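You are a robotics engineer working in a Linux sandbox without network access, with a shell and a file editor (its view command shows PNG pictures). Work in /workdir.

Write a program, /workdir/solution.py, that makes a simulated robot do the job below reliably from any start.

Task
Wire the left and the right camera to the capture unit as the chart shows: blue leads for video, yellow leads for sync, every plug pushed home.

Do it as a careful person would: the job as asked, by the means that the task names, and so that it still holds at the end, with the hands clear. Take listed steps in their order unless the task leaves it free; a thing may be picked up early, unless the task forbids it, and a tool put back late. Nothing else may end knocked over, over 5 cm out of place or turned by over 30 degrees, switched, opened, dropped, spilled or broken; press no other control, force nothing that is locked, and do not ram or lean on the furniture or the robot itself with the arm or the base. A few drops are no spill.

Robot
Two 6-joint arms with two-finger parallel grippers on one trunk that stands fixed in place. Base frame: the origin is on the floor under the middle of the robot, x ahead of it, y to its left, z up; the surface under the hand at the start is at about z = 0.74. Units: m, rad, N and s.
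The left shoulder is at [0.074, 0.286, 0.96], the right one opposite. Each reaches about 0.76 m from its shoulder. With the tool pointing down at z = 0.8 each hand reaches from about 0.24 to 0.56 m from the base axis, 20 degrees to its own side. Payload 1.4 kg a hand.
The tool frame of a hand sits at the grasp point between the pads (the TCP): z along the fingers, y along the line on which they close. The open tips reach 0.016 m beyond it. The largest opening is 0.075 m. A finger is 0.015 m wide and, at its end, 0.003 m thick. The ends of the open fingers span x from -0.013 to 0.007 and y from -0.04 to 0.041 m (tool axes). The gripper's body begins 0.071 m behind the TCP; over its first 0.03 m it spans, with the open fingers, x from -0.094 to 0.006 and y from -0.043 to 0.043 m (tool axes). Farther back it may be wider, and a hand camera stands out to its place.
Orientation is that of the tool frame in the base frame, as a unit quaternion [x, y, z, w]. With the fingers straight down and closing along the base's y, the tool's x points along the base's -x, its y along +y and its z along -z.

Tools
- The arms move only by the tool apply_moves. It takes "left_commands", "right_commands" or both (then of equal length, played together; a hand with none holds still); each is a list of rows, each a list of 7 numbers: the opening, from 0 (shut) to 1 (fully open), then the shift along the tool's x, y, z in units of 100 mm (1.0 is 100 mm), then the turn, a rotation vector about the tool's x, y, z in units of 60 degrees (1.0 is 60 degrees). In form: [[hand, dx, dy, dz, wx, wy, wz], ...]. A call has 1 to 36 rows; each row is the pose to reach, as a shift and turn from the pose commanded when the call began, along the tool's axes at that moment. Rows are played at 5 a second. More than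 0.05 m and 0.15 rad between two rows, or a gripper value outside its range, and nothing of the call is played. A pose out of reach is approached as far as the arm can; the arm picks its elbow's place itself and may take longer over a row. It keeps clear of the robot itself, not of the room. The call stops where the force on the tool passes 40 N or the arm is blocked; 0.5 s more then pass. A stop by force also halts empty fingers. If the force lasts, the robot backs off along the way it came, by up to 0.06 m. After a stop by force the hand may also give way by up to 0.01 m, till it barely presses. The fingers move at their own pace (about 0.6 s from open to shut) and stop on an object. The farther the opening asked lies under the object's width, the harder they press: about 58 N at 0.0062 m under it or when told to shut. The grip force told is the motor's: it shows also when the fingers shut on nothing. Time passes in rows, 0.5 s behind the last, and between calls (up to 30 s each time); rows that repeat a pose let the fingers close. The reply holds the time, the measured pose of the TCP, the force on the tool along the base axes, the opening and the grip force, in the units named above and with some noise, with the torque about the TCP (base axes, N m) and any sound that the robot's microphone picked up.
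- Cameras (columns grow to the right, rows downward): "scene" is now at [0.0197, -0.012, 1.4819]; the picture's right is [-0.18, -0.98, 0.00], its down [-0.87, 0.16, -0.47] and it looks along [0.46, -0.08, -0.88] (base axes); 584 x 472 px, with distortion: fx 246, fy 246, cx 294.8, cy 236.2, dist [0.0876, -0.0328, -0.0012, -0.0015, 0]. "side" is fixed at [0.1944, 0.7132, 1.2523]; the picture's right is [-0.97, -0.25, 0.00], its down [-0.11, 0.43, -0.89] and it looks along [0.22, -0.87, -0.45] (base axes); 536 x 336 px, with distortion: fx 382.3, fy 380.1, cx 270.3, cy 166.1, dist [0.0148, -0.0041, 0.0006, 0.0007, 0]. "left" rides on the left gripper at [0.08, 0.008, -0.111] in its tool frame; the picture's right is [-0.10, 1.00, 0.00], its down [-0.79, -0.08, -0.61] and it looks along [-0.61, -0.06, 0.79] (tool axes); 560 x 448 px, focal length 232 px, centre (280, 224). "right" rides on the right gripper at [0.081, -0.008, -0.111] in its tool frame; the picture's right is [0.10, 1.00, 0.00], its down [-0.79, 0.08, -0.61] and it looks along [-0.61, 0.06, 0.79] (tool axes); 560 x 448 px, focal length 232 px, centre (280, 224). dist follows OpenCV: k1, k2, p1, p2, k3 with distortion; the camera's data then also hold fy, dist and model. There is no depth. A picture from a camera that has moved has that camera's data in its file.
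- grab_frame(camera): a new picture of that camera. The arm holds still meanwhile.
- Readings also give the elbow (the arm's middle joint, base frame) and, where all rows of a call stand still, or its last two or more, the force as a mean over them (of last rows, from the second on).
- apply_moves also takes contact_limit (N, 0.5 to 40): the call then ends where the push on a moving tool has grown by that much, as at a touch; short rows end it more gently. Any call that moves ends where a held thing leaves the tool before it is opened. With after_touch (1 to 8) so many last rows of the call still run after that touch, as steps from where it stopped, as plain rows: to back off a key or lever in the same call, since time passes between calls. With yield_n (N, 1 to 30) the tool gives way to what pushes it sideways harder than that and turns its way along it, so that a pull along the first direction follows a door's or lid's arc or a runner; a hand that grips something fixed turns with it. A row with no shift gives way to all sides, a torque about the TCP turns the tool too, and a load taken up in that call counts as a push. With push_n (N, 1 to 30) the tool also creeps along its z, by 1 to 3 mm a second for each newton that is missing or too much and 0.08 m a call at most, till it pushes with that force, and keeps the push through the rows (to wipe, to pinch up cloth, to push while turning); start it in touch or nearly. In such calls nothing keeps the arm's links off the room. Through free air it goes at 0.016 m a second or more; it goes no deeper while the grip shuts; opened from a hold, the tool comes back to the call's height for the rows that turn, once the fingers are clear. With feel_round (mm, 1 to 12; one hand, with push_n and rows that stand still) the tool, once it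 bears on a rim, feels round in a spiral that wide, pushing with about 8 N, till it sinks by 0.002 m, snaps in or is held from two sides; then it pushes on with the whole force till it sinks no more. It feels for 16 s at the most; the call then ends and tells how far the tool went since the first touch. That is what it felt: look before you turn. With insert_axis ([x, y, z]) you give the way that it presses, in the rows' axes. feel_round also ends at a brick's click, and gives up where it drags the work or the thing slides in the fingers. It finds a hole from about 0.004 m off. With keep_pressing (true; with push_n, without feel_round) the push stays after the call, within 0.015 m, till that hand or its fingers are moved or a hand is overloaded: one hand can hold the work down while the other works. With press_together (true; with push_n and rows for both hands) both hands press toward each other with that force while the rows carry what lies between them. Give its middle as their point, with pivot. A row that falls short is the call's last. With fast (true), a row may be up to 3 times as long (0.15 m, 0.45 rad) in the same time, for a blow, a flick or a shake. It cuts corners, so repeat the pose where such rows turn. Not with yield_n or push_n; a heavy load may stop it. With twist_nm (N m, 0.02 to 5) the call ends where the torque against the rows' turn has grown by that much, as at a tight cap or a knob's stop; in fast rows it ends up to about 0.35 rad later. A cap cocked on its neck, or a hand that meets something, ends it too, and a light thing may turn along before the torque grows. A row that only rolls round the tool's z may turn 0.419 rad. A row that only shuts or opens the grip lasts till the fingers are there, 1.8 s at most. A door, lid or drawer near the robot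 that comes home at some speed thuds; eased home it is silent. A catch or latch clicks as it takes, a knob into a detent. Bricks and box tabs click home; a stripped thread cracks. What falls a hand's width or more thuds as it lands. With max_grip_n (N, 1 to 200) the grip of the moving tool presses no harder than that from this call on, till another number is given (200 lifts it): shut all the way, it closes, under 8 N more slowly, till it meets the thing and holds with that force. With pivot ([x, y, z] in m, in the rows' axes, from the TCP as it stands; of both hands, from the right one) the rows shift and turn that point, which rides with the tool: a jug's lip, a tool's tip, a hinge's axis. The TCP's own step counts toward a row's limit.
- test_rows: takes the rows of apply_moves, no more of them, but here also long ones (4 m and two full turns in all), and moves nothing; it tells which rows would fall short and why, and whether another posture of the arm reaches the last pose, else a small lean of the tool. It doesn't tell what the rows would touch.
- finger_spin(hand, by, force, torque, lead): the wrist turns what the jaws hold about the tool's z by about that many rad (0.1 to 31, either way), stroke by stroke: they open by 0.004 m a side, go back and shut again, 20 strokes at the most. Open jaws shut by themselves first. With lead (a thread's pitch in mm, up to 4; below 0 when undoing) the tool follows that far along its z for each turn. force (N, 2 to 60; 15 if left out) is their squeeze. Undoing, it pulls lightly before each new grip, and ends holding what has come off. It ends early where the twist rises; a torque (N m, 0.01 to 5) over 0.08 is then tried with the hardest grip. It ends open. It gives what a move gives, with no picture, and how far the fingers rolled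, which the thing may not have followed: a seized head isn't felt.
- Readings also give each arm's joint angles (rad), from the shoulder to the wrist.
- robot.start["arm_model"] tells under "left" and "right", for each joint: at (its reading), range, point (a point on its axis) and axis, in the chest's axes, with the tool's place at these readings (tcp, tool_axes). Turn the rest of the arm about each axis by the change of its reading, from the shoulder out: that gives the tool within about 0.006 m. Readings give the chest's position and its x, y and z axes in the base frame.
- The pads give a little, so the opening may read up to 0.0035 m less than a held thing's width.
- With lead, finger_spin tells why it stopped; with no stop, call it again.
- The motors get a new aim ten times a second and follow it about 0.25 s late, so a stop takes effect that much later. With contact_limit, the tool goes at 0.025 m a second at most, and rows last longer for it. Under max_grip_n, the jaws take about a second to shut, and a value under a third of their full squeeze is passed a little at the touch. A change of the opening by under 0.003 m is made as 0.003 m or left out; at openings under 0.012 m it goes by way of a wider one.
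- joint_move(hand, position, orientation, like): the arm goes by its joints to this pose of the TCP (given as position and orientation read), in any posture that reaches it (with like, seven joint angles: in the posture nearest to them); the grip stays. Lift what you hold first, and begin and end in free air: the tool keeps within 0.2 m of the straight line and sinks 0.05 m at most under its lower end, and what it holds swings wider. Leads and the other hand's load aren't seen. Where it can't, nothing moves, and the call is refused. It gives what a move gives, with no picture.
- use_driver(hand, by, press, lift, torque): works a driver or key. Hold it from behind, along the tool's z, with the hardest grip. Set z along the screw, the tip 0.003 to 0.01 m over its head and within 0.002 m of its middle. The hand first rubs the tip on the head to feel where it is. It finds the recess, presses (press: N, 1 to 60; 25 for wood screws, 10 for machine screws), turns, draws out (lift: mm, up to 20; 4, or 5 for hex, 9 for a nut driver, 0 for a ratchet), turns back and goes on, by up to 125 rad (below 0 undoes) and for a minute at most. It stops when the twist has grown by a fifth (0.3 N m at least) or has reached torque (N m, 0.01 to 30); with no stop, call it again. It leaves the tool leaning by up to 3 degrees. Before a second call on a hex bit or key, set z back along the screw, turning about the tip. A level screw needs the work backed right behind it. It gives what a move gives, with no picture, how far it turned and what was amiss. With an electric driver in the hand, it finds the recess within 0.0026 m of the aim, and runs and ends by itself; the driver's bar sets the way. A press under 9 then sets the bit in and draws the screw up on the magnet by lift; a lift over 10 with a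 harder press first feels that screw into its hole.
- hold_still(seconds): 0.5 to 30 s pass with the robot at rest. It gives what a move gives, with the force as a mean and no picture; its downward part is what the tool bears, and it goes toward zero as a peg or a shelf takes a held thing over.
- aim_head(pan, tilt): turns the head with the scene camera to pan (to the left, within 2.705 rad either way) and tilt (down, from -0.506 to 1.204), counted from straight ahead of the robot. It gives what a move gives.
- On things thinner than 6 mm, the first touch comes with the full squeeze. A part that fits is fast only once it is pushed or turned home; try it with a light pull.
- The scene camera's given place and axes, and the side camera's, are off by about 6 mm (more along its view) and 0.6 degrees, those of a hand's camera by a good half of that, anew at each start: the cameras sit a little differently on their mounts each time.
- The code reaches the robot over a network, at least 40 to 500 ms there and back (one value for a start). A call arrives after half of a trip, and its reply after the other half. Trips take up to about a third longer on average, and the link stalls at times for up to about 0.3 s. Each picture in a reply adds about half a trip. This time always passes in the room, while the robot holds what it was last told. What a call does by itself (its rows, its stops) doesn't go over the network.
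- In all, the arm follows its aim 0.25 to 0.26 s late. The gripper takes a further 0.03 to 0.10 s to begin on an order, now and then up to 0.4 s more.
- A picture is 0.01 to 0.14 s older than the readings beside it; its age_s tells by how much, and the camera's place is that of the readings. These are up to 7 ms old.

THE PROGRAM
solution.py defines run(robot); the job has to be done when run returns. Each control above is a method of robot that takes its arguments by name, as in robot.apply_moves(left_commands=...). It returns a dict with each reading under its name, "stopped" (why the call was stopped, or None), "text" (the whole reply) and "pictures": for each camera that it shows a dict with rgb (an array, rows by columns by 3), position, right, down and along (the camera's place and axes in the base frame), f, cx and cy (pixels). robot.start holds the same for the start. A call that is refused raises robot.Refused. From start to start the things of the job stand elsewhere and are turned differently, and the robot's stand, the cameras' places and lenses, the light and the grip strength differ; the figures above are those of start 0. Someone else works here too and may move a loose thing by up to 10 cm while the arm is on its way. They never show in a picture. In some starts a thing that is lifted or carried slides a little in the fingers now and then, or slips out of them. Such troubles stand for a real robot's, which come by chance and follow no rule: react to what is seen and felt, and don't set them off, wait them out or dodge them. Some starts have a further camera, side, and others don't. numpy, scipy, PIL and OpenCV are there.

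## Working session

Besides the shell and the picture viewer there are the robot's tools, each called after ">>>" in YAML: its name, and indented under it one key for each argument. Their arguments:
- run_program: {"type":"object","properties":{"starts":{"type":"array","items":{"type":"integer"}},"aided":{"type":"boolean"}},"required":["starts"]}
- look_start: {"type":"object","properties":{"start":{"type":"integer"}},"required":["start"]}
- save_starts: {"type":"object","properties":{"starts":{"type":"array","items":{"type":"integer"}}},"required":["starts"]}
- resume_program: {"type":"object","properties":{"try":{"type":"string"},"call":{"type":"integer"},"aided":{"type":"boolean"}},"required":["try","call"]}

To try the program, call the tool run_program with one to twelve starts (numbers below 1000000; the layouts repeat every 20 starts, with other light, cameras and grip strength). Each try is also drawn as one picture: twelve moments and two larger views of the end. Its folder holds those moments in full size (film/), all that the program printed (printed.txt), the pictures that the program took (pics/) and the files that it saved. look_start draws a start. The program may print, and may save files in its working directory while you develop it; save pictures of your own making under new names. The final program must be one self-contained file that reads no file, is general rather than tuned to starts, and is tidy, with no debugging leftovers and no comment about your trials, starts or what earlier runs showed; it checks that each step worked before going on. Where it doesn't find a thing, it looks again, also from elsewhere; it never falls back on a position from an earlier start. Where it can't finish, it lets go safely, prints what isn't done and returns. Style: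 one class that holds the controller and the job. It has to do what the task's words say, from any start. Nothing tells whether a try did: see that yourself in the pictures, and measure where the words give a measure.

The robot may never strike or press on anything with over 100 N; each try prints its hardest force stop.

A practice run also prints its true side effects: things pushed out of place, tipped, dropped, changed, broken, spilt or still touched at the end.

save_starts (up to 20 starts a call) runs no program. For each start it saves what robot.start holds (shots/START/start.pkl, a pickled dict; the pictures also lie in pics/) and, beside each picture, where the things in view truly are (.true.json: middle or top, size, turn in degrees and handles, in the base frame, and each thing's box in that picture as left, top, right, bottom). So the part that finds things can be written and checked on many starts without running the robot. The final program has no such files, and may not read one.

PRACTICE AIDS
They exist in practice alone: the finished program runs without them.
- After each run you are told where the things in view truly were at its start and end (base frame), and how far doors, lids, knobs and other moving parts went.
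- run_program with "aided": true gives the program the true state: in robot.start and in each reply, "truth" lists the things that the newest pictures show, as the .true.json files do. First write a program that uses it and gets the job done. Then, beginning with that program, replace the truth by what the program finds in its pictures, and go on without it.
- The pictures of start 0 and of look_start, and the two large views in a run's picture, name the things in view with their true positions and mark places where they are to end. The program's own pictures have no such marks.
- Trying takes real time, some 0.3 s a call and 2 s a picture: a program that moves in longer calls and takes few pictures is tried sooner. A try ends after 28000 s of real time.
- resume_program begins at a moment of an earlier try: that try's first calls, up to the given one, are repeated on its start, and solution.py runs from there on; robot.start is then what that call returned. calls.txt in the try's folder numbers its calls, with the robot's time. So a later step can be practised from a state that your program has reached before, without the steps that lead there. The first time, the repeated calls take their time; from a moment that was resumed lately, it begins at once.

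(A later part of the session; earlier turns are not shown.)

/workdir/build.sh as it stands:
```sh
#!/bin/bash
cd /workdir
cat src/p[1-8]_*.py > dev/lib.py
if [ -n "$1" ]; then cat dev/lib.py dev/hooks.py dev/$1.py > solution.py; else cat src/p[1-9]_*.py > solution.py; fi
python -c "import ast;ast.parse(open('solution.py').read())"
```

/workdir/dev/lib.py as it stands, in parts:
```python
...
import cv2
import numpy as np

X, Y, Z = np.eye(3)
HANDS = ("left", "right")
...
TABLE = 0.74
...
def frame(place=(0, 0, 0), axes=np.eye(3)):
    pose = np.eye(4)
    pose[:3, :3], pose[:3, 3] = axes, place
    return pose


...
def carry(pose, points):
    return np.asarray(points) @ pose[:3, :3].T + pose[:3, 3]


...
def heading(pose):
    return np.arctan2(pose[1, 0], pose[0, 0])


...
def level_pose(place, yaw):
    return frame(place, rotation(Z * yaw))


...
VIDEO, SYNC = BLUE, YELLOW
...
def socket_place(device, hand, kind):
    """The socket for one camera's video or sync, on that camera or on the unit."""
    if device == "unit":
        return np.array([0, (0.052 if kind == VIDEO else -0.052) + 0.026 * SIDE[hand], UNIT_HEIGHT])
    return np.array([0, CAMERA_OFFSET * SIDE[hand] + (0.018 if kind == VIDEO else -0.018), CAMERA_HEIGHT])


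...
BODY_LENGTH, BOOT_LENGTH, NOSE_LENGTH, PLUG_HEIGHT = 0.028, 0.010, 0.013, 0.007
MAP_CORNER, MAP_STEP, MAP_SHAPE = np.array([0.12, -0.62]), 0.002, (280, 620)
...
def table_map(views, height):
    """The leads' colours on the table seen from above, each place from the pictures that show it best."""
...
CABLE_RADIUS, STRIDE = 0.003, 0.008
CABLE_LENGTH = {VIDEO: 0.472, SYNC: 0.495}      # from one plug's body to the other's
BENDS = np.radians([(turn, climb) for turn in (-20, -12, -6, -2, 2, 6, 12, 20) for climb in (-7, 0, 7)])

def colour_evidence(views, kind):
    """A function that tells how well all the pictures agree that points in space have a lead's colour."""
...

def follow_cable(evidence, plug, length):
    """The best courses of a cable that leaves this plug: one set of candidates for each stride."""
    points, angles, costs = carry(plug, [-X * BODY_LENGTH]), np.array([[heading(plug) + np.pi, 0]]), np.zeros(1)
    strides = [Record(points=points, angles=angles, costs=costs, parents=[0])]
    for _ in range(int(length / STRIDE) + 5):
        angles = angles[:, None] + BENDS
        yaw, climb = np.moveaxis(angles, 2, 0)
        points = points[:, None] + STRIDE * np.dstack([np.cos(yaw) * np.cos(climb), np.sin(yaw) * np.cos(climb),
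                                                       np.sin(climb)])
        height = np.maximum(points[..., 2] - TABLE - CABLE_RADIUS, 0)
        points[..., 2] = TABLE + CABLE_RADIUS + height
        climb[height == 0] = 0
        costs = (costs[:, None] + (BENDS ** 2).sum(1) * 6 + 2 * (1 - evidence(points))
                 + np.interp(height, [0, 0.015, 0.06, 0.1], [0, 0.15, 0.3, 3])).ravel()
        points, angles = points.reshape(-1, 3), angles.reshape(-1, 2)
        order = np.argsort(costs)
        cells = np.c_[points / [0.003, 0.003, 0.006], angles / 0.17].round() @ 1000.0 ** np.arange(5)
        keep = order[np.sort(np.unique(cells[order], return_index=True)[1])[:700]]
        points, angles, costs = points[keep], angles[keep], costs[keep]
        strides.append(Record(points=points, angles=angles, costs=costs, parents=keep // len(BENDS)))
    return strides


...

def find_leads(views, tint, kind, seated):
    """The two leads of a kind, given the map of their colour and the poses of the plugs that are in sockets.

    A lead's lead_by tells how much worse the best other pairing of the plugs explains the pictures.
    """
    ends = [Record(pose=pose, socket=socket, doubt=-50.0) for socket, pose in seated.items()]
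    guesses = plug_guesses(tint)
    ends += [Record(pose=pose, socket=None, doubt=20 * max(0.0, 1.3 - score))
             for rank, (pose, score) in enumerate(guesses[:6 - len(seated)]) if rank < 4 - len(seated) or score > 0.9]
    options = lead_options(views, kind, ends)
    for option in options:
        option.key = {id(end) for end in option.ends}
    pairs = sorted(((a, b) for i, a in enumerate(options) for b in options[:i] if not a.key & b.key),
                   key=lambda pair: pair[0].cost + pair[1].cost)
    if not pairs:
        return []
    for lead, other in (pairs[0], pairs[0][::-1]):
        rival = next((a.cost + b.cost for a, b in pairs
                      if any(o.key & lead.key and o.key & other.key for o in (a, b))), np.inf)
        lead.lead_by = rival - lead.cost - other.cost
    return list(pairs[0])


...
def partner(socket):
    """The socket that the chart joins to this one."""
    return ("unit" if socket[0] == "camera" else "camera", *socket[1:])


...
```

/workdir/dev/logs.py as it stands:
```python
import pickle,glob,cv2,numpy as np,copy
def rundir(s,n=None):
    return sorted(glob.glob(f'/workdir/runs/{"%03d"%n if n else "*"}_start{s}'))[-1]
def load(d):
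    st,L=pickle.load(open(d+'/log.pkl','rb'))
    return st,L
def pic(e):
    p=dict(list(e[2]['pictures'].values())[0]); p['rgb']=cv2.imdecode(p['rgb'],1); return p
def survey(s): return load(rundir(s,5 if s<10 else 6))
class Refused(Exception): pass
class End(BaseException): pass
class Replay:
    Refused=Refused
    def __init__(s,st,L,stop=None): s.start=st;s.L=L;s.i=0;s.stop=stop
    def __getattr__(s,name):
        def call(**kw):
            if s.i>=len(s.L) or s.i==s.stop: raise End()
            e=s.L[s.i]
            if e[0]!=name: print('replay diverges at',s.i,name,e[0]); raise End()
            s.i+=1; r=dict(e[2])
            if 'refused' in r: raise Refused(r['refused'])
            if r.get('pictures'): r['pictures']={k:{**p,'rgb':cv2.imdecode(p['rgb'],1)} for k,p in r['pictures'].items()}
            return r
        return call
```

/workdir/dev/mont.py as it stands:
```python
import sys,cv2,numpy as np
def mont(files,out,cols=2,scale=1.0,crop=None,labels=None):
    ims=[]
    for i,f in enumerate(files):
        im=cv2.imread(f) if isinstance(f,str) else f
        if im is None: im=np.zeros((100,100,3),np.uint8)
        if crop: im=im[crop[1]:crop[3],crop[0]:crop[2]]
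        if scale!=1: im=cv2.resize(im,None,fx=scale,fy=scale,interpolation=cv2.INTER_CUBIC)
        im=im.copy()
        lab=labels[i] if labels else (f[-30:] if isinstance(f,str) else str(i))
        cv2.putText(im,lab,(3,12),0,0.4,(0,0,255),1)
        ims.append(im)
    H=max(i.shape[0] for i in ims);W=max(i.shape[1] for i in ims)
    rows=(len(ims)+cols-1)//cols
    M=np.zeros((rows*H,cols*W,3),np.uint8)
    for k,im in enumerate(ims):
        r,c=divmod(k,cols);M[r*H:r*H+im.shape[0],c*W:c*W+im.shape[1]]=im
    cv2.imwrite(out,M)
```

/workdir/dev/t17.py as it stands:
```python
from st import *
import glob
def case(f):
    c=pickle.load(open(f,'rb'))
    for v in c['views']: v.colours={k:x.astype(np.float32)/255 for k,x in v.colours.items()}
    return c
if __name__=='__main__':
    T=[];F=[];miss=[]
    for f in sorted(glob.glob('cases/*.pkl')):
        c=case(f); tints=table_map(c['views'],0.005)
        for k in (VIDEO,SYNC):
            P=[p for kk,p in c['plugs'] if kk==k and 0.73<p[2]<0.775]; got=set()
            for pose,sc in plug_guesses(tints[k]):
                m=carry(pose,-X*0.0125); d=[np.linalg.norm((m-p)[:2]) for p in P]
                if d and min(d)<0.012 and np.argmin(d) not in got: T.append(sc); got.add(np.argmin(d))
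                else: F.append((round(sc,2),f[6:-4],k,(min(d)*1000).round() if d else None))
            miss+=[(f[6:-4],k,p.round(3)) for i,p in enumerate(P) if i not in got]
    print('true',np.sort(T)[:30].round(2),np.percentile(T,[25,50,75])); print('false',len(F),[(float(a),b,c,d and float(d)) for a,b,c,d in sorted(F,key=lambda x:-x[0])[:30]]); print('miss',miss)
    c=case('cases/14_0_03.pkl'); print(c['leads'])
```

View /workdir/start0/pics/000_scene.png

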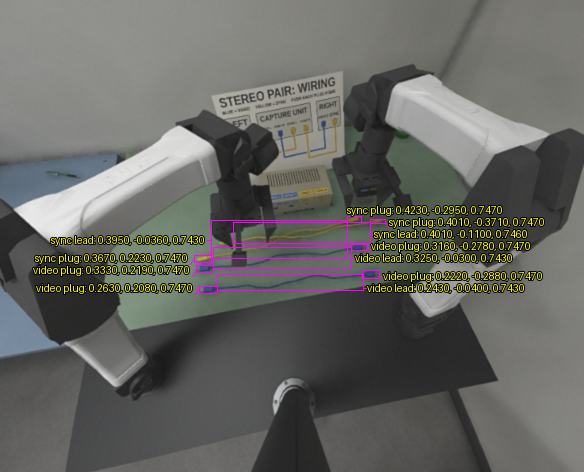

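```bash
cd /workdir; cat dev/st.py; cat dev/maps.py; for s in 0 1 5 8; do echo == $s; grep -E "SURVEY|PLUG IN|SHIFT|SETBACK|UNPLUG" runs/014_start$s/trace.txt | cut -c1-170 | head -32; done
```

```text
"""survey states of a run, with their views rebuilt"""
import sys,pickle,time; sys.path.insert(0,'/workdir/dev')
from lib import *
from logs import rundir,load,pic
np.set_printoptions(precision=3,suppress=True,linewidth=200)
def states(s,n=None,which=None):
    d=rundir(s,n); st,L=load(d); S=pickle.load(open(d+'/states.pkl','rb'))
    for k,e in enumerate(S):
        if which is not None and k not in which: continue
        views=[]
        for call,pose,hid in e['views']:
            arm=e['arms'][L[call][1]['camera']]
            v=new_view(pic(L[call]),arm.gains); v.pose=pose; v.hidden=grown(gripper_mask(v,arm.mount,0.075),4); v.colours=lead_colours(v); v.call=call
            views.append(v)
        e['V']=views; e['k']=k
        yield e
import sys,glob; sys.path.insert(0,'/workdir/dev')
from mont import mont
from logs import rundir
d=rundir(int(sys.argv[1]),int(sys.argv[2])); f=sorted(glob.glob(d+'/map*.png'))
a,b=(int(sys.argv[3]),int(sys.argv[4])) if len(sys.argv)>3 else (0,99)
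mont(f[a:b],'/workdir/view/a.png',3,1.0,labels=[x[-9:-4] for x in f[a:b]])
== 0
26 SURVEY 0 0 c11 by207 pp | 0 c7 by207 pp | 1 c11 by96 pp | 1 c10 by96 pp []
26 PLUG IN 0.66 ('camera', 'left', 1) left (-10, 35, 0) 0.0308 [372. 232. 747.] 90.0
57 SURVEY 1 0 c20 by210 pp | 0 c7 by210 pp | 1 c9 by100 pp | 1 c19 by100 Sp [-0.4]
57 PLUG IN -0.45 ('unit', 'left', 1) right (0, 35, 0) 0.0204 [ 413.5 -293.9  747. ] -84.0
85 SURVEY 2 0 c7 by216 pp | 0 c11 by216 pp | 1 c38 by121 SH | 1 c32 by121 SH [-0.5 -0.5]
85 PLUG IN 1.25 ('camera', 'left', 0) left (-10, 35, 0) 0.0336 [337.5 227.9 747. ] 84.0
113 SURVEY 3 0 c6 by411 pp | 0 c17 by411 pS | 1 c15 by109 pp | 1 c50 by109 SS [-0.3 -0.3 -0.4]
113 PLUG IN -0.7 ('unit', 'left', 0) right (0, 35, 0) 0.0312 [ 306.9 -257.7  747. ] -78.0
141 SURVEY 4 0 c7 by1420 pp | 0 c21 by1420 SS | 1 c45 by11 SH | 1 c33 by11 SH [-0.3 -0.1 -0.3 -0.4]
141 PLUG IN 2.76 ('unit', 'right', 0) left (-10, 35, 0) 0.0336 [270.9 219.7 747. ] 78.0
145 SETBACK a pose is out of the left arm's reach
156 SURVEY 5 0 c7 by1432 pp | 0 c21 by1432 SS | 1 c45 by93 SH | 1 c34 by93 SH [-0.5 -0.1 -0.3 -0.4]
156 SHIFT 3.08 ('camera', 'right', 0) right 0 (0, 35, -25) 0.0252 [ 206.5 -299.9  747. ] -96.0 [ 56.9  -4.5   0.   -0.   -0.  261.8]
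174 SETBACK the fingers did not close on the plug as they should
186 SURVEY 6 0 c7 by1363 pp | 0 c21 by1363 SS | 1 c15 by133 pp | 1 c33 by133 SS [-0.3 -0.  -0.3 -0.3]
186 PLUG IN 0.99 ('camera', 'right', 1) right (0, 35, 0) 0.0284 [ 392.3 -375.3  747. ] -72.0
219 SURVEY 7 0 c7 by1438 pp | 0 c21 by1438 SS | 1 c16 by292 pS | 1 c23 by292 SS [-0.3 -0.  -0.4 -0.4 -0.3]
219 PLUG IN -0.67 ('unit', 'right', 1) right (0, 35, 0) 0.0284 [383.7  62.8 747. ] 66.0
261 SURVEY 8 0 c7 by1356 pp | 0 c30 by1356 SS | 1 c49 by20 SH | 1 c22 by20 SS [-0.3  0.  -0.5 -0.4 -0.3 -0.2]
261 PLUG IN 2.81 ('unit', 'right', 0) right (0, 35, 0) 0.0312 [265.5 211.9 747. ] 84.0
290 SURVEY 9 0 c44 by47 SH | 0 c29 by47 SS | 1 c26 by157 SS | 1 c24 by157 SS [-0.2 -0.1 -0.2 -0.3 -0.4 -0.2 -0.3]
290 SHIFT 1.31 ('camera', 'right', 0) left 29 (-15, 35, 0) 0.0256 [ 109.1 -342.2  743. ] -112.0 [ 49.9 -25.4   0.    0.    0.    0. ]
312 SURVEY 10 0 c46 by49 SH | 0 c30 by49 SS | 1 c38 by39 SS | 1 c40 by39 SS [-0.2 -0.  -0.2 -0.6 -0.3 -0.4 -0.2]
312 UNPLUG ('unit', 'right', 1)
334 SURVEY 11 0 c40 by4 SH | 0 c27 by4 SS | 1 c36 by1268 SH | 1 c29 by1268 SS [-0.2  0.  -0.1 -0.4 -0.2 -0.2]
334 SETBACK no plug can be taken as the leads lie
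342 SURVEY 12 0 c49 by9 SH | 0 c27 by9 SS | 1 c37 by1244 SH | 1 c29 by1244 SS [-0.2  0.  -0.  -0.6 -0.3 -0.3]
342 SHIFT 2.35 ('camera', 'right', 0) right 29 (-15, 35, 25) 0.0196 [ 163.4 -259.7  743. ] -90.0 [ 53.6 -16.3   0.    0.    0.    0. ]
347 SETBACK a video cable is no longer where it was seen
359 SURVEY 13 0 c50 by9 SH | 0 c28 by9 SS | 1 c37 by1241 SH | 1 c30 by1241 SS [-0.5  0.  -0.2 -0.5 -0.2 -0.3]
359 SHIFT 2.23 ('camera', 'right', 0) right 31 (-15, 35, 14) 0.0196 [  61.9 -231.3  743. ] -124.0 [39.5 39.7  0.   0.   0.   0. ]
364 SETBACK a video cable is no longer where it was seen
== 1
26 SURVEY 0 0 c8 by2091 pp | 0 c19 by2091 pp | 1 c27 by181 pp | 1 c19 by181 pp []
26 PLUG IN 0.28 ('camera', 'left', 0) left (-10, 35, 0) 0.0336 [452. 368. 747.] 90.0
59 SURVEY 1 0 c8 by2007 pp | 0 c19 by2007 pS | 1 c27 by190 pp | 1 c21 by190 pp [-0.5]
59 SHIFT 0.17 ('unit', 'left', 0) right 0 (0, 35, 14) 0.0252 [ 469.7 -106.8  747. ] -66.0 [-26.4  10.1   0.    0.    0.    0. ]
81 SURVEY 2 0 c20 by1663 pS | 0 c8 by1663 pp | 1 c26 by192 pp | 1 c21 by192 pp [-0.4]
81 PLUG IN -0.7 ('unit', 'left', 0) right (0, 35, 0) 0.0312 [447.  -92.1 747. ] -60.0
94 SETBACK the plug has slid in the fingers
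107 SURVEY 3 0 c8 by1584 pp | 0 c19 by1584 Sp | 1 c27 by183 pp | 1 c20 by183 pp [-0.5]
107 PLUG IN -0.3 ('unit', 'left', 0) left (0, 35, 0) 0.0312 [445.  -94.1 747. ] -60.0
135 SURVEY 4 0 c9 by1768 pp | 0 c25 by1768 SS | 1 c36 by188 pp | 1 c20 by188 pp [-0.4 -0.3]
135 PLUG IN 0.77 ('camera', 'right', 1) right (10, 35, 0) 0.0308 [ 374.5 -271.9  747. ] -96.0
172 SURVEY 5 0 c9 by1798 pp | 0 c25 by1798 SS | 1 c35 by619 pp | 1 c20 by619 pS [-0.6 -0.3 -0.8]
172 PLUG IN -0.7 ('unit', 'right', 1) left (0, 35, 0) 0.0284 [406.3 213.3 747. ] 72.0
208 SURVEY 6 0 c9 by1970 pp | 0 c35 by1970 SS | 1 c27 by832 pp | 1 c31 by832 SS [-0.5 -0.2 -0.6 -0.1]
208 PLUG IN 1.43 ('camera', 'left', 1) left (0, 35, 0) 0.0284 [310. 344. 747.] 90.0
238 SURVEY 7 0 c8 by2031 pp | 0 c37 by2031 SS | 1 c31 by988 SS | 1 c29 by988 Sp [-0.6 -0.1 -0.5 -0.6 -0.1]
238 PLUG IN -0.6 ('unit', 'left', 1) left (0, 35, 0) 0.0284 [ 314. -176.  747.] -90.0
267 SURVEY 8 0 c9 by1815 pp | 0 c43 by1815 SS | 1 c30 by44 SS | 1 c30 by44 SS [-0.3 -0.2 -0.6  0.1 -0.4 -0.1]
267 SHIFT 2.82 ('camera', 'right', 0) right 0 (180, 35, 0) 0.0312 [ 265.5 -161.9  747. ] -84.0 [ 28.8 -57.    0.    0.    0.  261.8]
291 SURVEY 9 0 c9 by1805 pp | 0 c36 by1805 SS | 1 c30 by71 SS | 1 c30 by71 SS [-0.5 -0.4 -0.5 -0.1 -0.6 -0.3]
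291 PLUG IN 1.93 ('camera', 'right', 0) right (0, 35, 0) 0.0312 [ 290.3 -223.3  747. ] -72.0
319 SURVEY 10 0 c16 by2076 pS | 0 c40 by2076 SS | 1 c32 by77 SS | 1 c30 by77 SS [-0.  -0.2 -0.5 -0.7 -0.2 -0.6 -0.4]
319 PLUG IN -0.59 ('unit', 'right', 0) right (0, 35, 0) 0.0312 [250.5 203.9 747. ] 96.0
349 SURVEY 11 0 c42 by4 SS | 0 c68 by4 SS | 1 c37 by83 SS | 1 c32 by83 SS [-0.6 -0.2 -0.6 -0.1 -0.6 -0.1 -0.5 -0. ]
== 5
26 SURVEY 0 0 c12 by919 pp | 0 c16 by919 pp | 1 c29 by22 pp | 1 c25 by22 pp []
26 PLUG IN 0.28 ('camera', 'left', 1) left (-20, 35, 0) 0.0332 [495.1 463.7 747. ] 102.0
59 SURVEY 1 0 c12 by910 pp | 0 c17 by910 pp | 1 c19 by29 pp | 1 c23 by29 Sp [-0.5]
59 PLUG IN -0.59 ('unit', 'left', 1) left (10, 35, 0) 0.0308 [422.3 -58.8 747. ] -114.0
89 SURVEY 2 0 c12 by898 pp | 0 c17 by898 pp | 1 c22 by5 pp | 1 c32 by5 SS [-0.4  0.1]
89 PLUG IN 0.94 ('camera', 'right', 0) right (0, 35, 0) 0.0312 [ 395.5 -233.9  747. ] -84.0
122 SURVEY 3 0 c12 by1585 pp | 0 c22 by1585 pS | 1 c18 by4 pp | 1 c35 by4 SS [-0.6 -0.6  0.3]
122 PLUG IN -0.7 ('unit', 'right', 0) left (0, 35, 0) 0.0312 [431.  262.1 747. ] 60.0
150 SURVEY 4 0 c12 by1762 pp | 0 c24 by1762 SS | 1 c31 by1 Sp | 1 c37 by1 Sp [-0.7  0.2 -0.4  0. ]
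150 PLUG IN 1.83 ('camera', 'left', 0) left (0, 35, 0) 0.0312 [293.5 405.9 747. ] 84.0
183 SURVEY 5 0 c19 by2196 pS | 0 c23 by2196 SS | 1 c22 by27 pp | 1 c27 by27 SS [-0.2 -0.5  0.1 -0.5  0.1]
183 PLUG IN -0.69 ('unit', 'left', 0) left (0, 35, 0) 0.0312 [268.5 -31.9 747. ] -96.0
214 SURVEY 6 0 c23 by122 SS | 0 c26 by122 SS | 1 c23 by20 pp | 1 c29 by20 SS [-0.4  0.2 -0.3  0.3 -0.5  0.2]
214 PLUG IN 1.13 ('camera', 'right', 1) right (0, 35, 0) 0.0284 [ 489.  -100.1  747. ] -60.0
245 SURVEY 7 0 c24 by109 SS | 0 c28 by109 SS | 1 c29 by100 pS | 1 c46 by100 SH [-0.4  0.2 -0.4  0.1 -0.6  0.1 -0.6]
245 PLUG IN -0.7 ('unit', 'right', 1) left (0, 35, 0) 0.0284 [360. 312. 747.] 90.0
294 SURVEY 8 0 c28 by14 SS | 0 c51 by14 SS | 1 c42 by136 SH | 1 c43 by136 SH [-0.6 -0.1 -0.3  0.2 -0.5  0.5 -0.9  0.3]
== 8
26 SURVEY 0 0 c9 by914 pp | 0 c8 by914 pp | 1 c18 by913 pp | 1 c21 by913 pp []
26 PLUG IN 0.39 ('camera', 'right', 1) right (0, 35, 0) 0.0284 [ 474. -214.  747.] -90.0
61 SURVEY 1 0 c15 by927 pp | 0 c8 by927 pp | 1 c18 by849 pp | 1 c20 by849 pS [-0.5]
61 PLUG IN -0.7 ('unit', 'right', 1) left (0, 35, 0) 0.0284 [460.3 217.3 747. ] 72.0
72 SETBACK the sockets are not in sight
85 SURVEY 2 0 c13 by932 pp | 0 c8 by932 pp | 1 c18 by830 pp | 1 c20 by830 Sp [-0.4]
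85 PLUG IN -0.26 ('unit', 'right', 1) left (10, 35, 0) 0.0308 [458.3 215.3 747. ] 72.0
114 SURVEY 3 0 c8 by942 pp | 0 c13 by942 pp | 1 c16 by368 pp | 1 c25 by368 SS [-0.4 -0.4]
114 PLUG IN 0.98 ('camera', 'right', 0) right (0, 35, 0) 0.0312 [ 387.5 -323.9  747. ] -84.0
142 SURVEY 4 0 c8 by1571 pp | 0 c18 by1571 pS | 1 c17 by1006 pp | 1 c28 by1006 SS [-0.2 -0.6 -0.5]
142 PLUG IN -0.7 ('unit', 'right', 0) left (0, 35, 0) 0.0312 [372.9 185.7 747. ] 78.0
170 SURVEY 5 0 c9 by2363 pp | 0 c23 by2363 SS | 1 c17 by1013 pp | 1 c28 by1013 SS [-0.3 -0.1 -0.6 -0.3]
170 PLUG IN 1.7 ('camera', 'left', 0) left (0, 35, 0) 0.0312 [295.5 431.9 747. ] 84.0
200 SURVEY 6 0 c24 by2507 SS | 0 c15 by2507 Sp | 1 c23 by1000 pp | 1 c28 by1000 SS [ 0.1 -0.4  0.1 -0.5 -0.5]
200 PLUG IN -0.67 ('unit', 'left', 0) left (0, 35, 0) 0.0312 [268. -64. 747.] -90.0
229 SURVEY 7 0 c23 by119 SS | 0 c22 by119 SS | 1 c20 by926 pp | 1 c28 by926 SS [-0.1 -0.3 -0.3 -0.1 -0.5 -0.4]
229 PLUG IN 2.4 ('unit', 'left', 1) right (10, 35, 0) 0.0308 [ 304. -252.  747.] -90.0
311 SURVEY 8 0 c24 by117 SS | 0 c22 by117 SS | 1 c27 by89 SS | 1 c37 by89 SH [-0.1 -0.1 -0.4  0.   0.  -0.6 -0.3]
311 SHIFT 0.54 ('camera', 'left', 1) left 7 (0, 10, 0) 0.022 [365.  304.7 743. ] 34.0 [10.7 55.5  0.   0.   0.   0. ]
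331 SURVEY 9 0 c24 by119 SS | 0 c21 by119 SS | 1 c18 by113 pS | 1 c28 by113 SS [ 0.  -0.2 -0.3 -0.2  0.  -0.5 -0.4]
331 PLUG IN -0.7 ('camera', 'left', 1) left (0, 35, 0) 0.0284 [365.4 376.4 747. ] 48.0
360 SURVEY 10 0 c24 by110 SS | 0 c23 by110 SS | 1 c28 by123 SS | 1 c25 by123 SS [-0.  -0.2 -0.4 -0.2 -0.6  0.  -0.6 -0.5]
```

```bash
cd /workdir; python dev/maps.py 0 14 0 12 && echo ok
```

```text
ok
```

View /workdir/view/a.png

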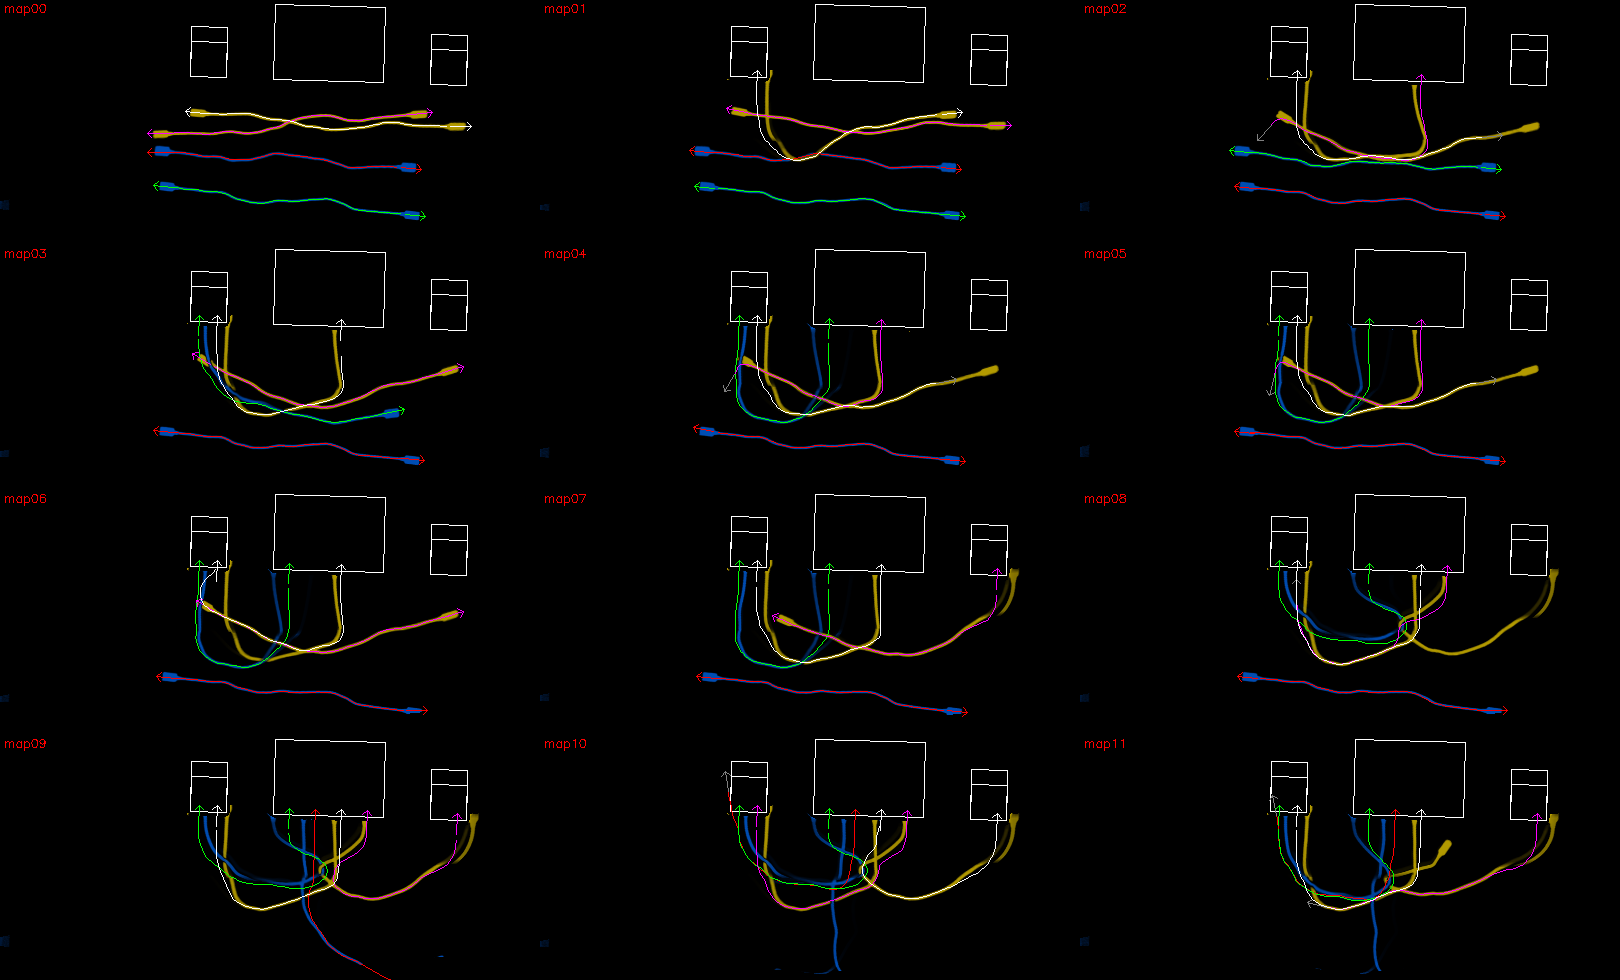

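```bash
cd /workdir/dev; python - <<'E'
from t17 import *
for f in ['14_0_03','14_5_04','14_1_11']:
    c=case(f'cases/{f}.pkl'); print(f,c['seated']); 
    for l in c['leads']: print(l[0],l[1].round(3).tolist(),l[2].round(3))
    for p in c['plugs']: print('  ',p[0],p[1].round(3))
E
```

```text
14_0_03 {('camera', 'left', 0), ('camera', 'left', 1), ('unit', 'left', 1)}
0 [[0.211, -0.262, 0.747], [0.263, 0.184, 0.747]] [ 0.238 -0.039  0.743]
1 [[0.334, -0.137, 0.758], [0.448, 0.106, 0.8]] [ 0.352 -0.021  0.765]
0 [[0.298, -0.222, 0.747], [0.394, 0.134, 0.789]] [ 0.329 -0.01   0.76 ]
1 [[0.38, -0.338, 0.747], [0.396, 0.111, 0.747]] [ 0.347 -0.111  0.746]
   0 [0.266 0.208 0.747]
   0 [ 0.208 -0.286  0.747]
   1 [0.472 0.105 0.8  ]
   1 [ 0.464 -0.143  0.795]
   0 [0.474 0.141 0.8  ]
   0 [ 0.301 -0.246  0.747]
   1 [0.408 0.131 0.747]
   1 [ 0.387 -0.361  0.747]
14_5_04 {('camera', 'left', 1), ('camera', 'right', 0), ('unit', 'right', 0), ('unit', 'left', 1)}
0 [[0.271, -0.084, 0.747], [0.289, 0.366, 0.747]] [0.279 0.141 0.743]
1 [[0.47, -0.071, 0.747], [0.358, 0.379, 0.747]] [0.39  0.147 0.747]
0 [[0.395, -0.106, 0.773], [0.484, 0.118, 0.794]] [0.397 0.006 0.766]
1 [[0.395, 0.044, 0.751], [0.485, 0.314, 0.8]] [0.403 0.174 0.772]
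   0 [0.29  0.389 0.747]
   0 [ 0.27  -0.108  0.747]
   1 [0.359 0.403 0.747]
   1 [ 0.483 -0.091  0.747]
   0 [0.507 0.118 0.794]
   0 [ 0.507 -0.13   0.8  ]
   1 [0.509 0.314 0.8  ]
   1 [0.508 0.066 0.795]
14_1_11 {('unit', 'right', 1), ('camera', 'right', 1), ('unit', 'right', 0), ('camera', 'left', 1), ('camera', 'right', 0), ('unit', 'left', 1), ('camera', 'left', 0), ('unit', 'left', 0)}
0 [[0.372, -0.166, 0.774], [0.463, 0.061, 0.794]] [ 0.37  -0.058  0.768]
1 [[0.354, 0.037, 0.758], [0.463, 0.257, 0.8]] [0.365 0.139 0.767]
0 [[0.376, 0.04, 0.762], [0.464, 0.293, 0.8]] [0.393 0.15  0.774]
1 [[0.378, -0.187, 0.769], [0.399, 0.032, 0.771]] [ 0.388 -0.081  0.767]
   0 [0.486 0.061 0.795]
   0 [ 0.485 -0.187  0.8  ]
   1 [0.487 0.257 0.8  ]
   1 [0.487 0.009 0.795]
   0 [0.487 0.293 0.8  ]
   0 [0.486 0.113 0.795]
   1 [ 0.486 -0.043  0.795]
   1 [ 0.486 -0.223  0.8  ]
```

```bash
cd /workdir; cp src/p4_trace.py dev/old/p4_trace_v2.py; python - <<'E'
import re
s=open('src/p4_trace.py').read()
a=s.index('def follow_cable'); 
head=s[:a].replace("(-20, -12, -6, -2, 2, 6, 12, 20)","(-32, -20, -12, -6, -2, 2, 6, 12, 20, 32)")
new='''def varied_best(points, angles, costs):
    """The best of these courses; only so many from each patch of table, so that both ways of a crossing stay."""
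    order = np.argsort(costs)
    cells = np.c_[points / [0.003, 0.003, 0.006], angles / 0.17].round() @ 1000.0 ** np.arange(5)
    order = order[np.sort(np.unique(cells[order], return_index=True)[1])]
    patches = (points[order, :2] / 0.02).round() @ [1, 1000]
    grouped = np.argsort(patches, kind="stable")
    ranks = np.arange(len(order)) - np.searchsorted(patches[grouped], patches[grouped])
    return order[np.sort(grouped[ranks < 130])[:700]]


def follow_cable(evidence, plug, length):
    """The best courses of a cable that leaves this plug: one set of candidates for each stride."""
    points, angles, costs = carry(plug, [-X * BODY_LENGTH]), np.array([[heading(plug) + np.pi, 0]]), np.zeros(1)
    strides = [Record(points=points, angles=angles, costs=costs, parents=[0])]
    for _ in range(round(length / STRIDE)):
        angles = angles[:, None] + BENDS
        yaw, climb = np.moveaxis(angles, 2, 0)
        points = points[:, None] + STRIDE * np.dstack([np.cos(yaw) * np.cos(climb), np.sin(yaw) * np.cos(climb),
                                                       np.sin(climb)])
        height = np.maximum(points[..., 2] - TABLE - CABLE_RADIUS, 0)
        points[..., 2] = TABLE + CABLE_RADIUS + height
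        climb[height == 0] = 0
        costs = (costs[:, None] + (BENDS ** 2).sum(1) * 6 + 2 * (1 - evidence(points))
                 + np.interp(height, [0, 0.015, 0.06, 0.1], [0, 0.15, 0.3, 3])).ravel()
        points, angles = points.reshape(-1, 3), angles.reshape(-1, 2)
        keep = varied_best(points, angles, costs)
        points, angles, costs = points[keep], angles[keep], costs[keep]
        strides.append(Record(points=points, angles=angles, costs=costs, parents=keep // len(BENDS)))
    return strides


def course(strides, count, index):
    points = []
    for stride in strides[count::-1]:
        points.append(stride.points[index])
        index = stride.parents[index]
    return np.array(points[::-1])


def meeting(first, second, length):
    """The cost and the course of the best cable of this length whose halves come from two plugs and meet."""
    def marks(stride, sense):
        yaw = stride.angles[:, 0]
        return np.c_[stride.points / [0.003, 0.003, 0.008], sense * np.c_[np.cos(yaw), np.sin(yaw)] / 0.35]

    best, total = (np.inf, None), len(first) - 1
    for count in range(6, total - 5, 3):
        near = first[count]
        tree = cKDTree(np.c_[marks(near, 1), np.sqrt(near.costs - near.costs[0])])
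        for rest in range(total - count - 2, total - count + 3):
            far = second[rest]
            gaps, indices = tree.query(np.c_[marks(far, -1), 0 * far.costs], distance_upper_bound=7)
            costs = near.costs[0] + gaps ** 2 + far.costs + (((count + rest) * STRIDE - length) / 0.008) ** 2
            if costs.min() < best[0]:
                index = costs.argmin()
                best = costs[index], np.vstack([course(first, count, indices[index]), course(second, rest, index)[-2::-1]])
    return best


def lead_options(views, kind, ends):
    """Every way in which a cable may join two of these ends, or run from one to a plug that is not seen."""
    evidence, length, options = colour_evidence(views, kind), CABLE_LENGTH[kind], []
    courses = [follow_cable(evidence, end.pose, length) for end in ends]
    for i, (end, strides) in enumerate(zip(ends, courses)):
        for other, back in zip(ends[:i], courses):
            cost, path = meeting(strides, back, length)
            if end.socket and other.socket == partner(end.socket):
                cost -= CHART_TRUST
            if path is not None:
                options.append(Record(kind=kind, ends=[end, other], path=path, cost=cost + end.doubt + other.doubt))
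        path = course(strides, len(strides) - 1, 0)
        hidden = Record(pose=level_pose(path[-1], strides[-1].angles[0, 0]) @ frame(X * BODY_LENGTH),
                        socket=None, doubt=None)
        options.append(Record(kind=kind, ends=[end, hidden], path=path, cost=strides[-1].costs[0] + end.doubt + 15))
    return options


'''
tail=s[s.index('def find_leads'):]
head=head.replace("BENDS = ","CHART_TRUST = 0.0\nBENDS = ")
open('src/p4_trace.py','w').write(head+new+tail)
s=open('src/p1_geometry.py').read()
s=s.replace("import numpy as np\n","import numpy as np\nfrom scipy.spatial import cKDTree\n")
open('src/p1_geometry.py','w').write(s)
E
./build.sh x_job
cat > dev/t18.py <<'E'
from t17 import *
import lib
from multiprocessing import Pool
def draw(c,tints,leads):
    im=np.ascontiguousarray(np.clip(np.dstack([tints[VIDEO]*255,tints[SYNC]*220+tints[VIDEO]*110,tints[SYNC]*255])*0.7,0,255).astype(np.uint8))
    mp=lambda p:tuple(((p[:2]-MAP_CORNER)/MAP_STEP).round().astype(int)[::-1].tolist())
    for i,L in enumerate(leads):
        col=[(0,0,255),(0,255,0),(255,0,255),(255,255,255)][i]
        cv2.polylines(im,[np.array([mp(p) for p in L.path])],False,col,1)
        for e in L.ends:
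            P=e.pose; cv2.arrowedLine(im,mp(P[:3,3]-P[:3,0]*.028),mp(P[:3,3]+P[:3,0]*.013),col if e.doubt is not None else (128,128,128),1,tipLength=.3)
    return im[::-1,::-1][20:265,40:580]
def one(f):
    c=case(f); tints=table_map(c['views'],0.005); t=time.time(); out=f[6:-4]; leads=[]; bad=0
    for k in (VIDEO,SYNC):
        Ls=find_leads(c['views'],tints[k],k,{s:c['rig']@frame(socket_place(*s)) for s in c['seated'] if s[2]==k}); leads+=Ls
        for L in Ls:
            d=min([np.linalg.norm((L.path.mean(0)-l[2])[:2]) for l in c['leads'] if l[0]==k]+[1])
            bad+=d>0.015
            out+=' | %d c%.0f by%.0f %s d%.0f%s'%(k,L.cost-sum(e.doubt for e in L.ends if e.doubt is not None),L.lead_by,''.join('S' if e.socket else 'H' if e.doubt is None else 'p' for e in L.ends),d*1000,'*'*int(d>0.015))
    cv2.imwrite('/tmp/tr_%s.png'%f[6:-4],draw(c,tints,leads))
    return out+'  %.1fs'%(time.time()-t),bad
if __name__=='__main__':
    fs=[f for f in sorted(glob.glob('cases/*.pkl')) if len(sys.argv)<2 or any(a in f for a in sys.argv[1:])]
    with Pool(2) as p: R=p.map(one,fs,1)
    for r in R: print(r[0])
    print('bad',sum(r[1]>0 for r in R),'of',len(R))
E
cd dev; OMP_NUM_THREADS=1 OPENBLAS_NUM_THREADS=1 timeout 560 python t18.py
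```

```text
11_0_01 | 0 c15 by32 pp d1 | 0 c7 by32 pp d2 | 1 c13 by50 pp d5 | 1 c12 by50 pp d1  10.1s
11_0_03 | 0 c25 by61 pp d1 | 0 c6 by61 pp d0 | 1 c11 by27 pp d4 | 1 c21 by27 SS d3  9.8s
11_0_05 | 0 c31 by38 pS d3 | 0 c6 by38 pp d0 | 1 c15 by35 pS d5 | 1 c22 by35 SS d4  9.8s
11_0_07 | 0 c31 by38 pS d3 | 0 c7 by38 pp d1 | 1 c15 by31 pS d4 | 1 c25 by31 SS d5  9.9s
11_0_09 | 0 c7 by41 pp d0 | 0 c31 by41 pS d3 | 1 c15 by34 pS d5 | 1 c23 by34 SS d4  10.2s
11_0_11 | 0 c6 by31 pp d0 | 0 c26 by31 pS d2 | 1 c13 by31 pS d5 | 1 c22 by31 SS d3  9.8s
11_0_13 | 0 c16 by35 pS d3 | 0 c7 by35 pp d2 | 1 c20 by75 SS d5 | 1 c30 by75 SS d5  9.5s
14_0_00 | 0 c11 by54 pp d1 | 0 c7 by54 pp d1 | 1 c12 by29 pp d2 | 1 c10 by29 pp d3  9.6s
14_0_01 | 0 c7 by52 pp d2 | 0 c20 by52 pp d0 | 1 c19 by28 pS d5 | 1 c9 by28 pp d3  8.5s
14_0_02 | 0 c7 by45 pp d2 | 0 c11 by45 pp d1 | 1 c11 by29 pp d3 | 1 c21 by29 SS d3  8.8s
14_0_03 | 0 c6 by37 pp d0 | 0 c17 by37 pS d3 | 1 c11 by26 pp d3 | 1 c27 by26 SS d3  9.9s
14_0_04 | 0 c7 by62 pp d2 | 0 c21 by62 SS d4 | 1 c13 by36 pp d6 | 1 c22 by36 SS d4  9.4s
14_0_05 | 0 c7 by63 pp d2 | 0 c22 by63 SS d4 | 1 c13 by38 pp d6 | 1 c23 by38 SS d4  9.2s
14_0_06 | 0 c7 by66 pp d1 | 0 c21 by66 SS d4 | 1 c13 by32 pp d6 | 1 c24 by32 SS d4  9.3s
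14_0_07 | 0 c6 by52 pp d1 | 0 c21 by52 SS d4 | 1 c16 by25 pS d5 | 1 c23 by25 SS d3  8.9s
14_0_08 | 0 c7 byinf pp d1 | 0 c30 byinf SS d4 | 1 c28 by13 SS d5 | 1 c22 by13 SS d4  9.0s
14_0_09 | 0 c30 by19 SS d4 | 0 c44 by19 SH d3 | 1 c28 by15 SS d5 | 1 c24 by15 SS d4  8.0s
14_0_10 | 0 c30 by28 SS d4 | 0 c46 by28 SH d42* | 1 c28 by14 SS d5 | 1 c24 by14 SS d4  7.7s
14_0_11 | 0 c28 by2 SS d4 | 0 c40 by2 SH d9 | 1 c34 by1 pS d7 | 1 c28 by1 SS d4  7.5s
14_0_12 | 0 c28 by1 SS d4 | 0 c42 by1 SH d13 | 1 c32 by1 pS d8 | 1 c29 by1 SS d4  8.3s
14_0_15 | 0 c26 by0 SS d1 | 0 c43 by0 SH d3 | 1 c33 by1 pS d9 | 1 c29 by1 SS d4  8.8s
14_0_16 | 0 c50 by25 pH d49* | 0 c25 by25 SS d4 | 1 c27 by5 SS d3 | 1 c35 by5 SH d28*  8.5s
14_0_22 | 0 c55 by12 pH d54* | 0 c27 by12 SS d4 | 1 c26 by19 SS d3 | 1 c36 by19 SH d29*  8.4s
14_0_23 | 0 c44 by0 pp d77* | 0 c41 by0 SH d6 | 1 c33 by40 pS d7 | 1 c29 by40 SS d5  7.8s
14_1_00 | 0 c8 byinf pp d3 | 0 c19 byinf pp d3 | 1 c27 by34 pp d2 | 1 c19 by34 pp d1  8.7s
14_1_01 | 0 c8 byinf pp d3 | 0 c20 byinf pS d3 | 1 c27 by36 pp d2 | 1 c21 by36 pp d1  7.8s
14_1_02 | 0 c22 byinf pS d3 | 0 c8 byinf pp d3 | 1 c27 by33 pp d2 | 1 c21 by33 pp d1  9.0s
14_1_03 | 0 c8 byinf pp d3 | 0 c20 byinf pS d3 | 1 c27 by31 pp d2 | 1 c20 by31 pp d0  7.6s
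14_1_04 | 0 c9 by78 pp d3 | 0 c27 by78 SS d4 | 1 c37 by26 pp d2 | 1 c21 by26 pp d0  9.0s
14_1_05 | 0 c9 byinf pp d3 | 0 c26 byinf SS d4 | 1 c36 by19 pp d2 | 1 c20 by19 pS d3  9.7s
14_1_06 | 0 c9 by91 pp d3 | 0 c35 by91 SS d5 | 1 c28 by30 pp d2 | 1 c31 by30 SS d4  8.9s
14_1_07 | 0 c8 by88 pp d3 | 0 c38 by88 SS d4 | 1 c29 by26 pS d2 | 1 c35 by26 SS d4  8.8s
14_1_08 | 0 c8 byinf pp d3 | 0 c36 byinf SS d5 | 1 c33 by32 SS d6 | 1 c31 by32 SS d4  7.0s
14_1_09 | 0 c9 byinf pp d0 | 0 c35 byinf SS d5 | 1 c34 by32 SS d7 | 1 c32 by32 SS d4  6.2s
14_1_10 | 0 c16 by49 pS d2 | 0 c36 by49 SS d5 | 1 c35 by31 SS d6 | 1 c30 by31 SS d4  8.1s
14_1_11 | 0 c23 by32 SS d4 | 0 c35 by32 SS d6 | 1 c37 by44 SS d6 | 1 c33 by44 SS d4  7.3s
14_5_00 | 0 c12 byinf pp d4 | 0 c17 byinf pp d2 | 1 c27 by17 pp d1 | 1 c29 by17 pp d2  9.6s
14_5_01 | 0 c12 byinf pp d4 | 0 c18 byinf pp d2 | 1 c20 by16 pp d3 | 1 c23 by16 pS d3  9.7s
14_5_02 | 0 c13 by66 pp d4 | 0 c18 by66 pp d2 | 1 c22 by8 pp d2 | 1 c28 by8 SS d4  8.9s
14_5_03 | 0 c13 by37 pp d4 | 0 c23 by37 pS d4 | 1 c19 by8 pp d3 | 1 c29 by8 SS d3  8.9s
14_5_04 | 0 c13 by43 pp d4 | 0 c25 by43 SS d4 | 1 c20 by15 pp d2 | 1 c29 by15 SS d6  9.0s
14_5_05 | 0 c18 by103 pS d3 | 0 c25 by103 SS d4 | 1 c22 by16 pp d3 | 1 c27 by16 SS d7  8.5s
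14_5_06 | 0 c25 by80 SS d4 | 0 c27 by80 SS d4 | 1 c24 by17 pp d3 | 1 c29 by17 SS d6  8.5s
14_5_07 | 0 c26 by85 SS d4 | 0 c28 by85 SS d5 | 1 c30 by72 pS d2 | 1 c45 by72 SS d6  7.4s
14_5_08 | 0 c30 by12 SS d4 | 0 c33 by12 SS d6 | 1 c40 by37 SS d4 | 1 c37 by37 SS d3  8.3s
14_8_00 | 0 c8 by55 pp d3 | 0 c9 by55 pp d1 | 1 c18 byinf pp d1 | 1 c21 byinf pp d1  8.4s
14_8_01 | 0 c8 byinf pp d3 | 0 c16 byinf pp d1 | 1 c18 by32 pp d0 | 1 c20 by32 pS d4  8.3s
14_8_02 | 0 c8 by59 pp d3 | 0 c13 by59 pp d2 | 1 c19 by25 pp d0 | 1 c20 by25 pS d2  8.2s
14_8_03 | 0 c9 byinf pp d4 | 0 c13 byinf pp d2 | 1 c16 by26 pp d0 | 1 c25 by26 SS d4  9.8s
14_8_04 | 0 c8 by37 pp d3 | 0 c18 by37 pS d3 | 1 c18 by29 pp d0 | 1 c28 by29 SS d5  8.9s
14_8_05 | 0 c9 byinf pp d3 | 0 c24 byinf SS d4 | 1 c18 by28 pp d0 | 1 c29 by28 SS d5  8.8s
14_8_06 | 0 c14 byinf pS d3 | 0 c24 byinf SS d4 | 1 c23 by33 pp d1 | 1 c29 by33 SS d4  8.1s
14_8_07 | 0 c24 by113 SS d4 | 0 c23 by113 SS d5 | 1 c21 by27 pp d1 | 1 c29 by27 SS d4  6.8s
14_8_08 | 0 c26 by108 SS d5 | 0 c23 by108 SS d5 | 1 c28 by32 SS d4 | 1 c37 by32 SH d4  5.2s
14_8_09 | 0 c25 by112 SS d3 | 0 c22 by112 SS d4 | 1 c20 by49 pS d4 | 1 c29 by49 SS d4  7.1s
14_8_10 | 0 c25 by103 SS d4 | 0 c23 by103 SS d4 | 1 c28 by60 SS d4 | 1 c25 by60 SS d4  6.4s
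bad 4 of 56
```

```bash
cd /workdir; cat dev/t10.py; cat dev/rp.py; cat dev/t16.py; python - <<'E'
import pickle,numpy as np
L=pickle.load(open('dev/layouts.pkl','rb'))
print(type(L), len(L))
E
```

```text
import sys,time,pickle; sys.path.insert(0,'/workdir/dev')
from lib import *
np.set_printoptions(precision=3,suppress=True,linewidth=200)
class Done(BaseException): pass
class W(Wiring):
    def __init__(s): s.depths={}; s.tried=[]
    def trace(s,*a):
        print('   ',*[(x*1000).round(0) if isinstance(x,np.ndarray) else round(x,3) if isinstance(x,float) else x for x in a],end=' '); raise Done()
LY=pickle.load(open('/workdir/dev/layouts.pkl','rb'))
if __name__=='__main__':
  for s in range(20):
    rig,arms,leads=LY[s]
    w=W(); w.rig=rig; w.arms=arms
    print(s,rig[:2,3],[''.join(a.hand[0] for a in w.arms_for(k)) for k in SOCKETS], w.hand_room(w.socket_pose(SOCKETS[1])@inverse(USUAL_HOLD),0.015).round(4))
    w.leads=leads; ow=w.wishes
    for L in sorted(leads,key=lambda L:-L.path[:,0].mean()):
        w.wishes=lambda lead: ow(lead) if lead is L else []
        t=time.time(); w.tried=[]
        try: w.advance()
        except Done: pass
        except Setback as e: print('    NONE',end=' ')
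        print('  %.1f s'%(time.time()-t))
"""replay a run with its own solution.py; hooks get (module, wiring, replay)"""
import sys,pickle,os; sys.path.insert(0,'/workdir/dev')
from logs import *
import importlib.util
np.set_printoptions(precision=2, suppress=True, linewidth=200)
def module(path):
    spec=importlib.util.spec_from_file_location('sol',path); m=importlib.util.module_from_spec(spec); spec.loader.exec_module(m); return m
def replay(d,hook,stop=None):
    st,L=load(d); m=module(d+'/solution.py'); R=Replay(st,L,stop); W=[]
    oi=m.Wiring.__init__
    def init(self,robot): oi(self,robot); W.append(self); hook(m,self,R)
    m.Wiring.__init__=init; m.Logged.save=lambda s:None
    t='/tmp/rp%d'%os.getpid(); os.makedirs(t,exist_ok=True); os.chdir(t)
    so=sys.stdout
    try: m.run(R)
    except End: pass
    return m,W[0],R
from rp import *
s=int(sys.argv[1]); d=rundir(s,int(sys.argv[2])); stop=int(sys.argv[3]) if len(sys.argv)>3 else None
def hook(m,w,R):
    cls=type(w); ol=cls.look; olp=cls.land_on_plug; osp=cls.sight_plug; cur={}
    def look(self,arm):
        v=ol(self,arm); cur['v']=v; return v
    def lp(self,grip):
        plug=olp(self,grip); v=cur['v']; tool=m.true_tool(grip.arm)
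        f=m.fit_plug(v,grip.lead.kind,plug,[0.02,0.003,0.01],[2,2,4],[4,3,2,2])
        ref=m.grip_pose(m.plug_spot(np.eye(4)),grip.style,grip.opening); ref=m.inverse(ref)@m.frame(m.Z*(m.TABLE+m.PLUG_HEIGHT))
        print(R.i,'kind',grip.lead.kind,grip.style,'used',m.untwist(m.inverse(tool@ref)@plug)[:3]*1000,'free',m.untwist(m.inverse(tool@ref)@f.pose)[:3]*1000,f.hits,round(f.share,2)); cur['first']=True
        return plug
    def sp(self,socket,doubt=0.0002,touching=False):
        osp(self,socket,doubt,touching)
        if touching and cur['first']: print('        face',m.untwist(m.inverse(m.USUAL_HOLD)@self.grip.held)[:3]*1000); cur['first']=False
    cls.look=look; cls.land_on_plug=lp; cls.sight_plug=sp
replay(d,hook,stop)
<class 'dict'> 20
```

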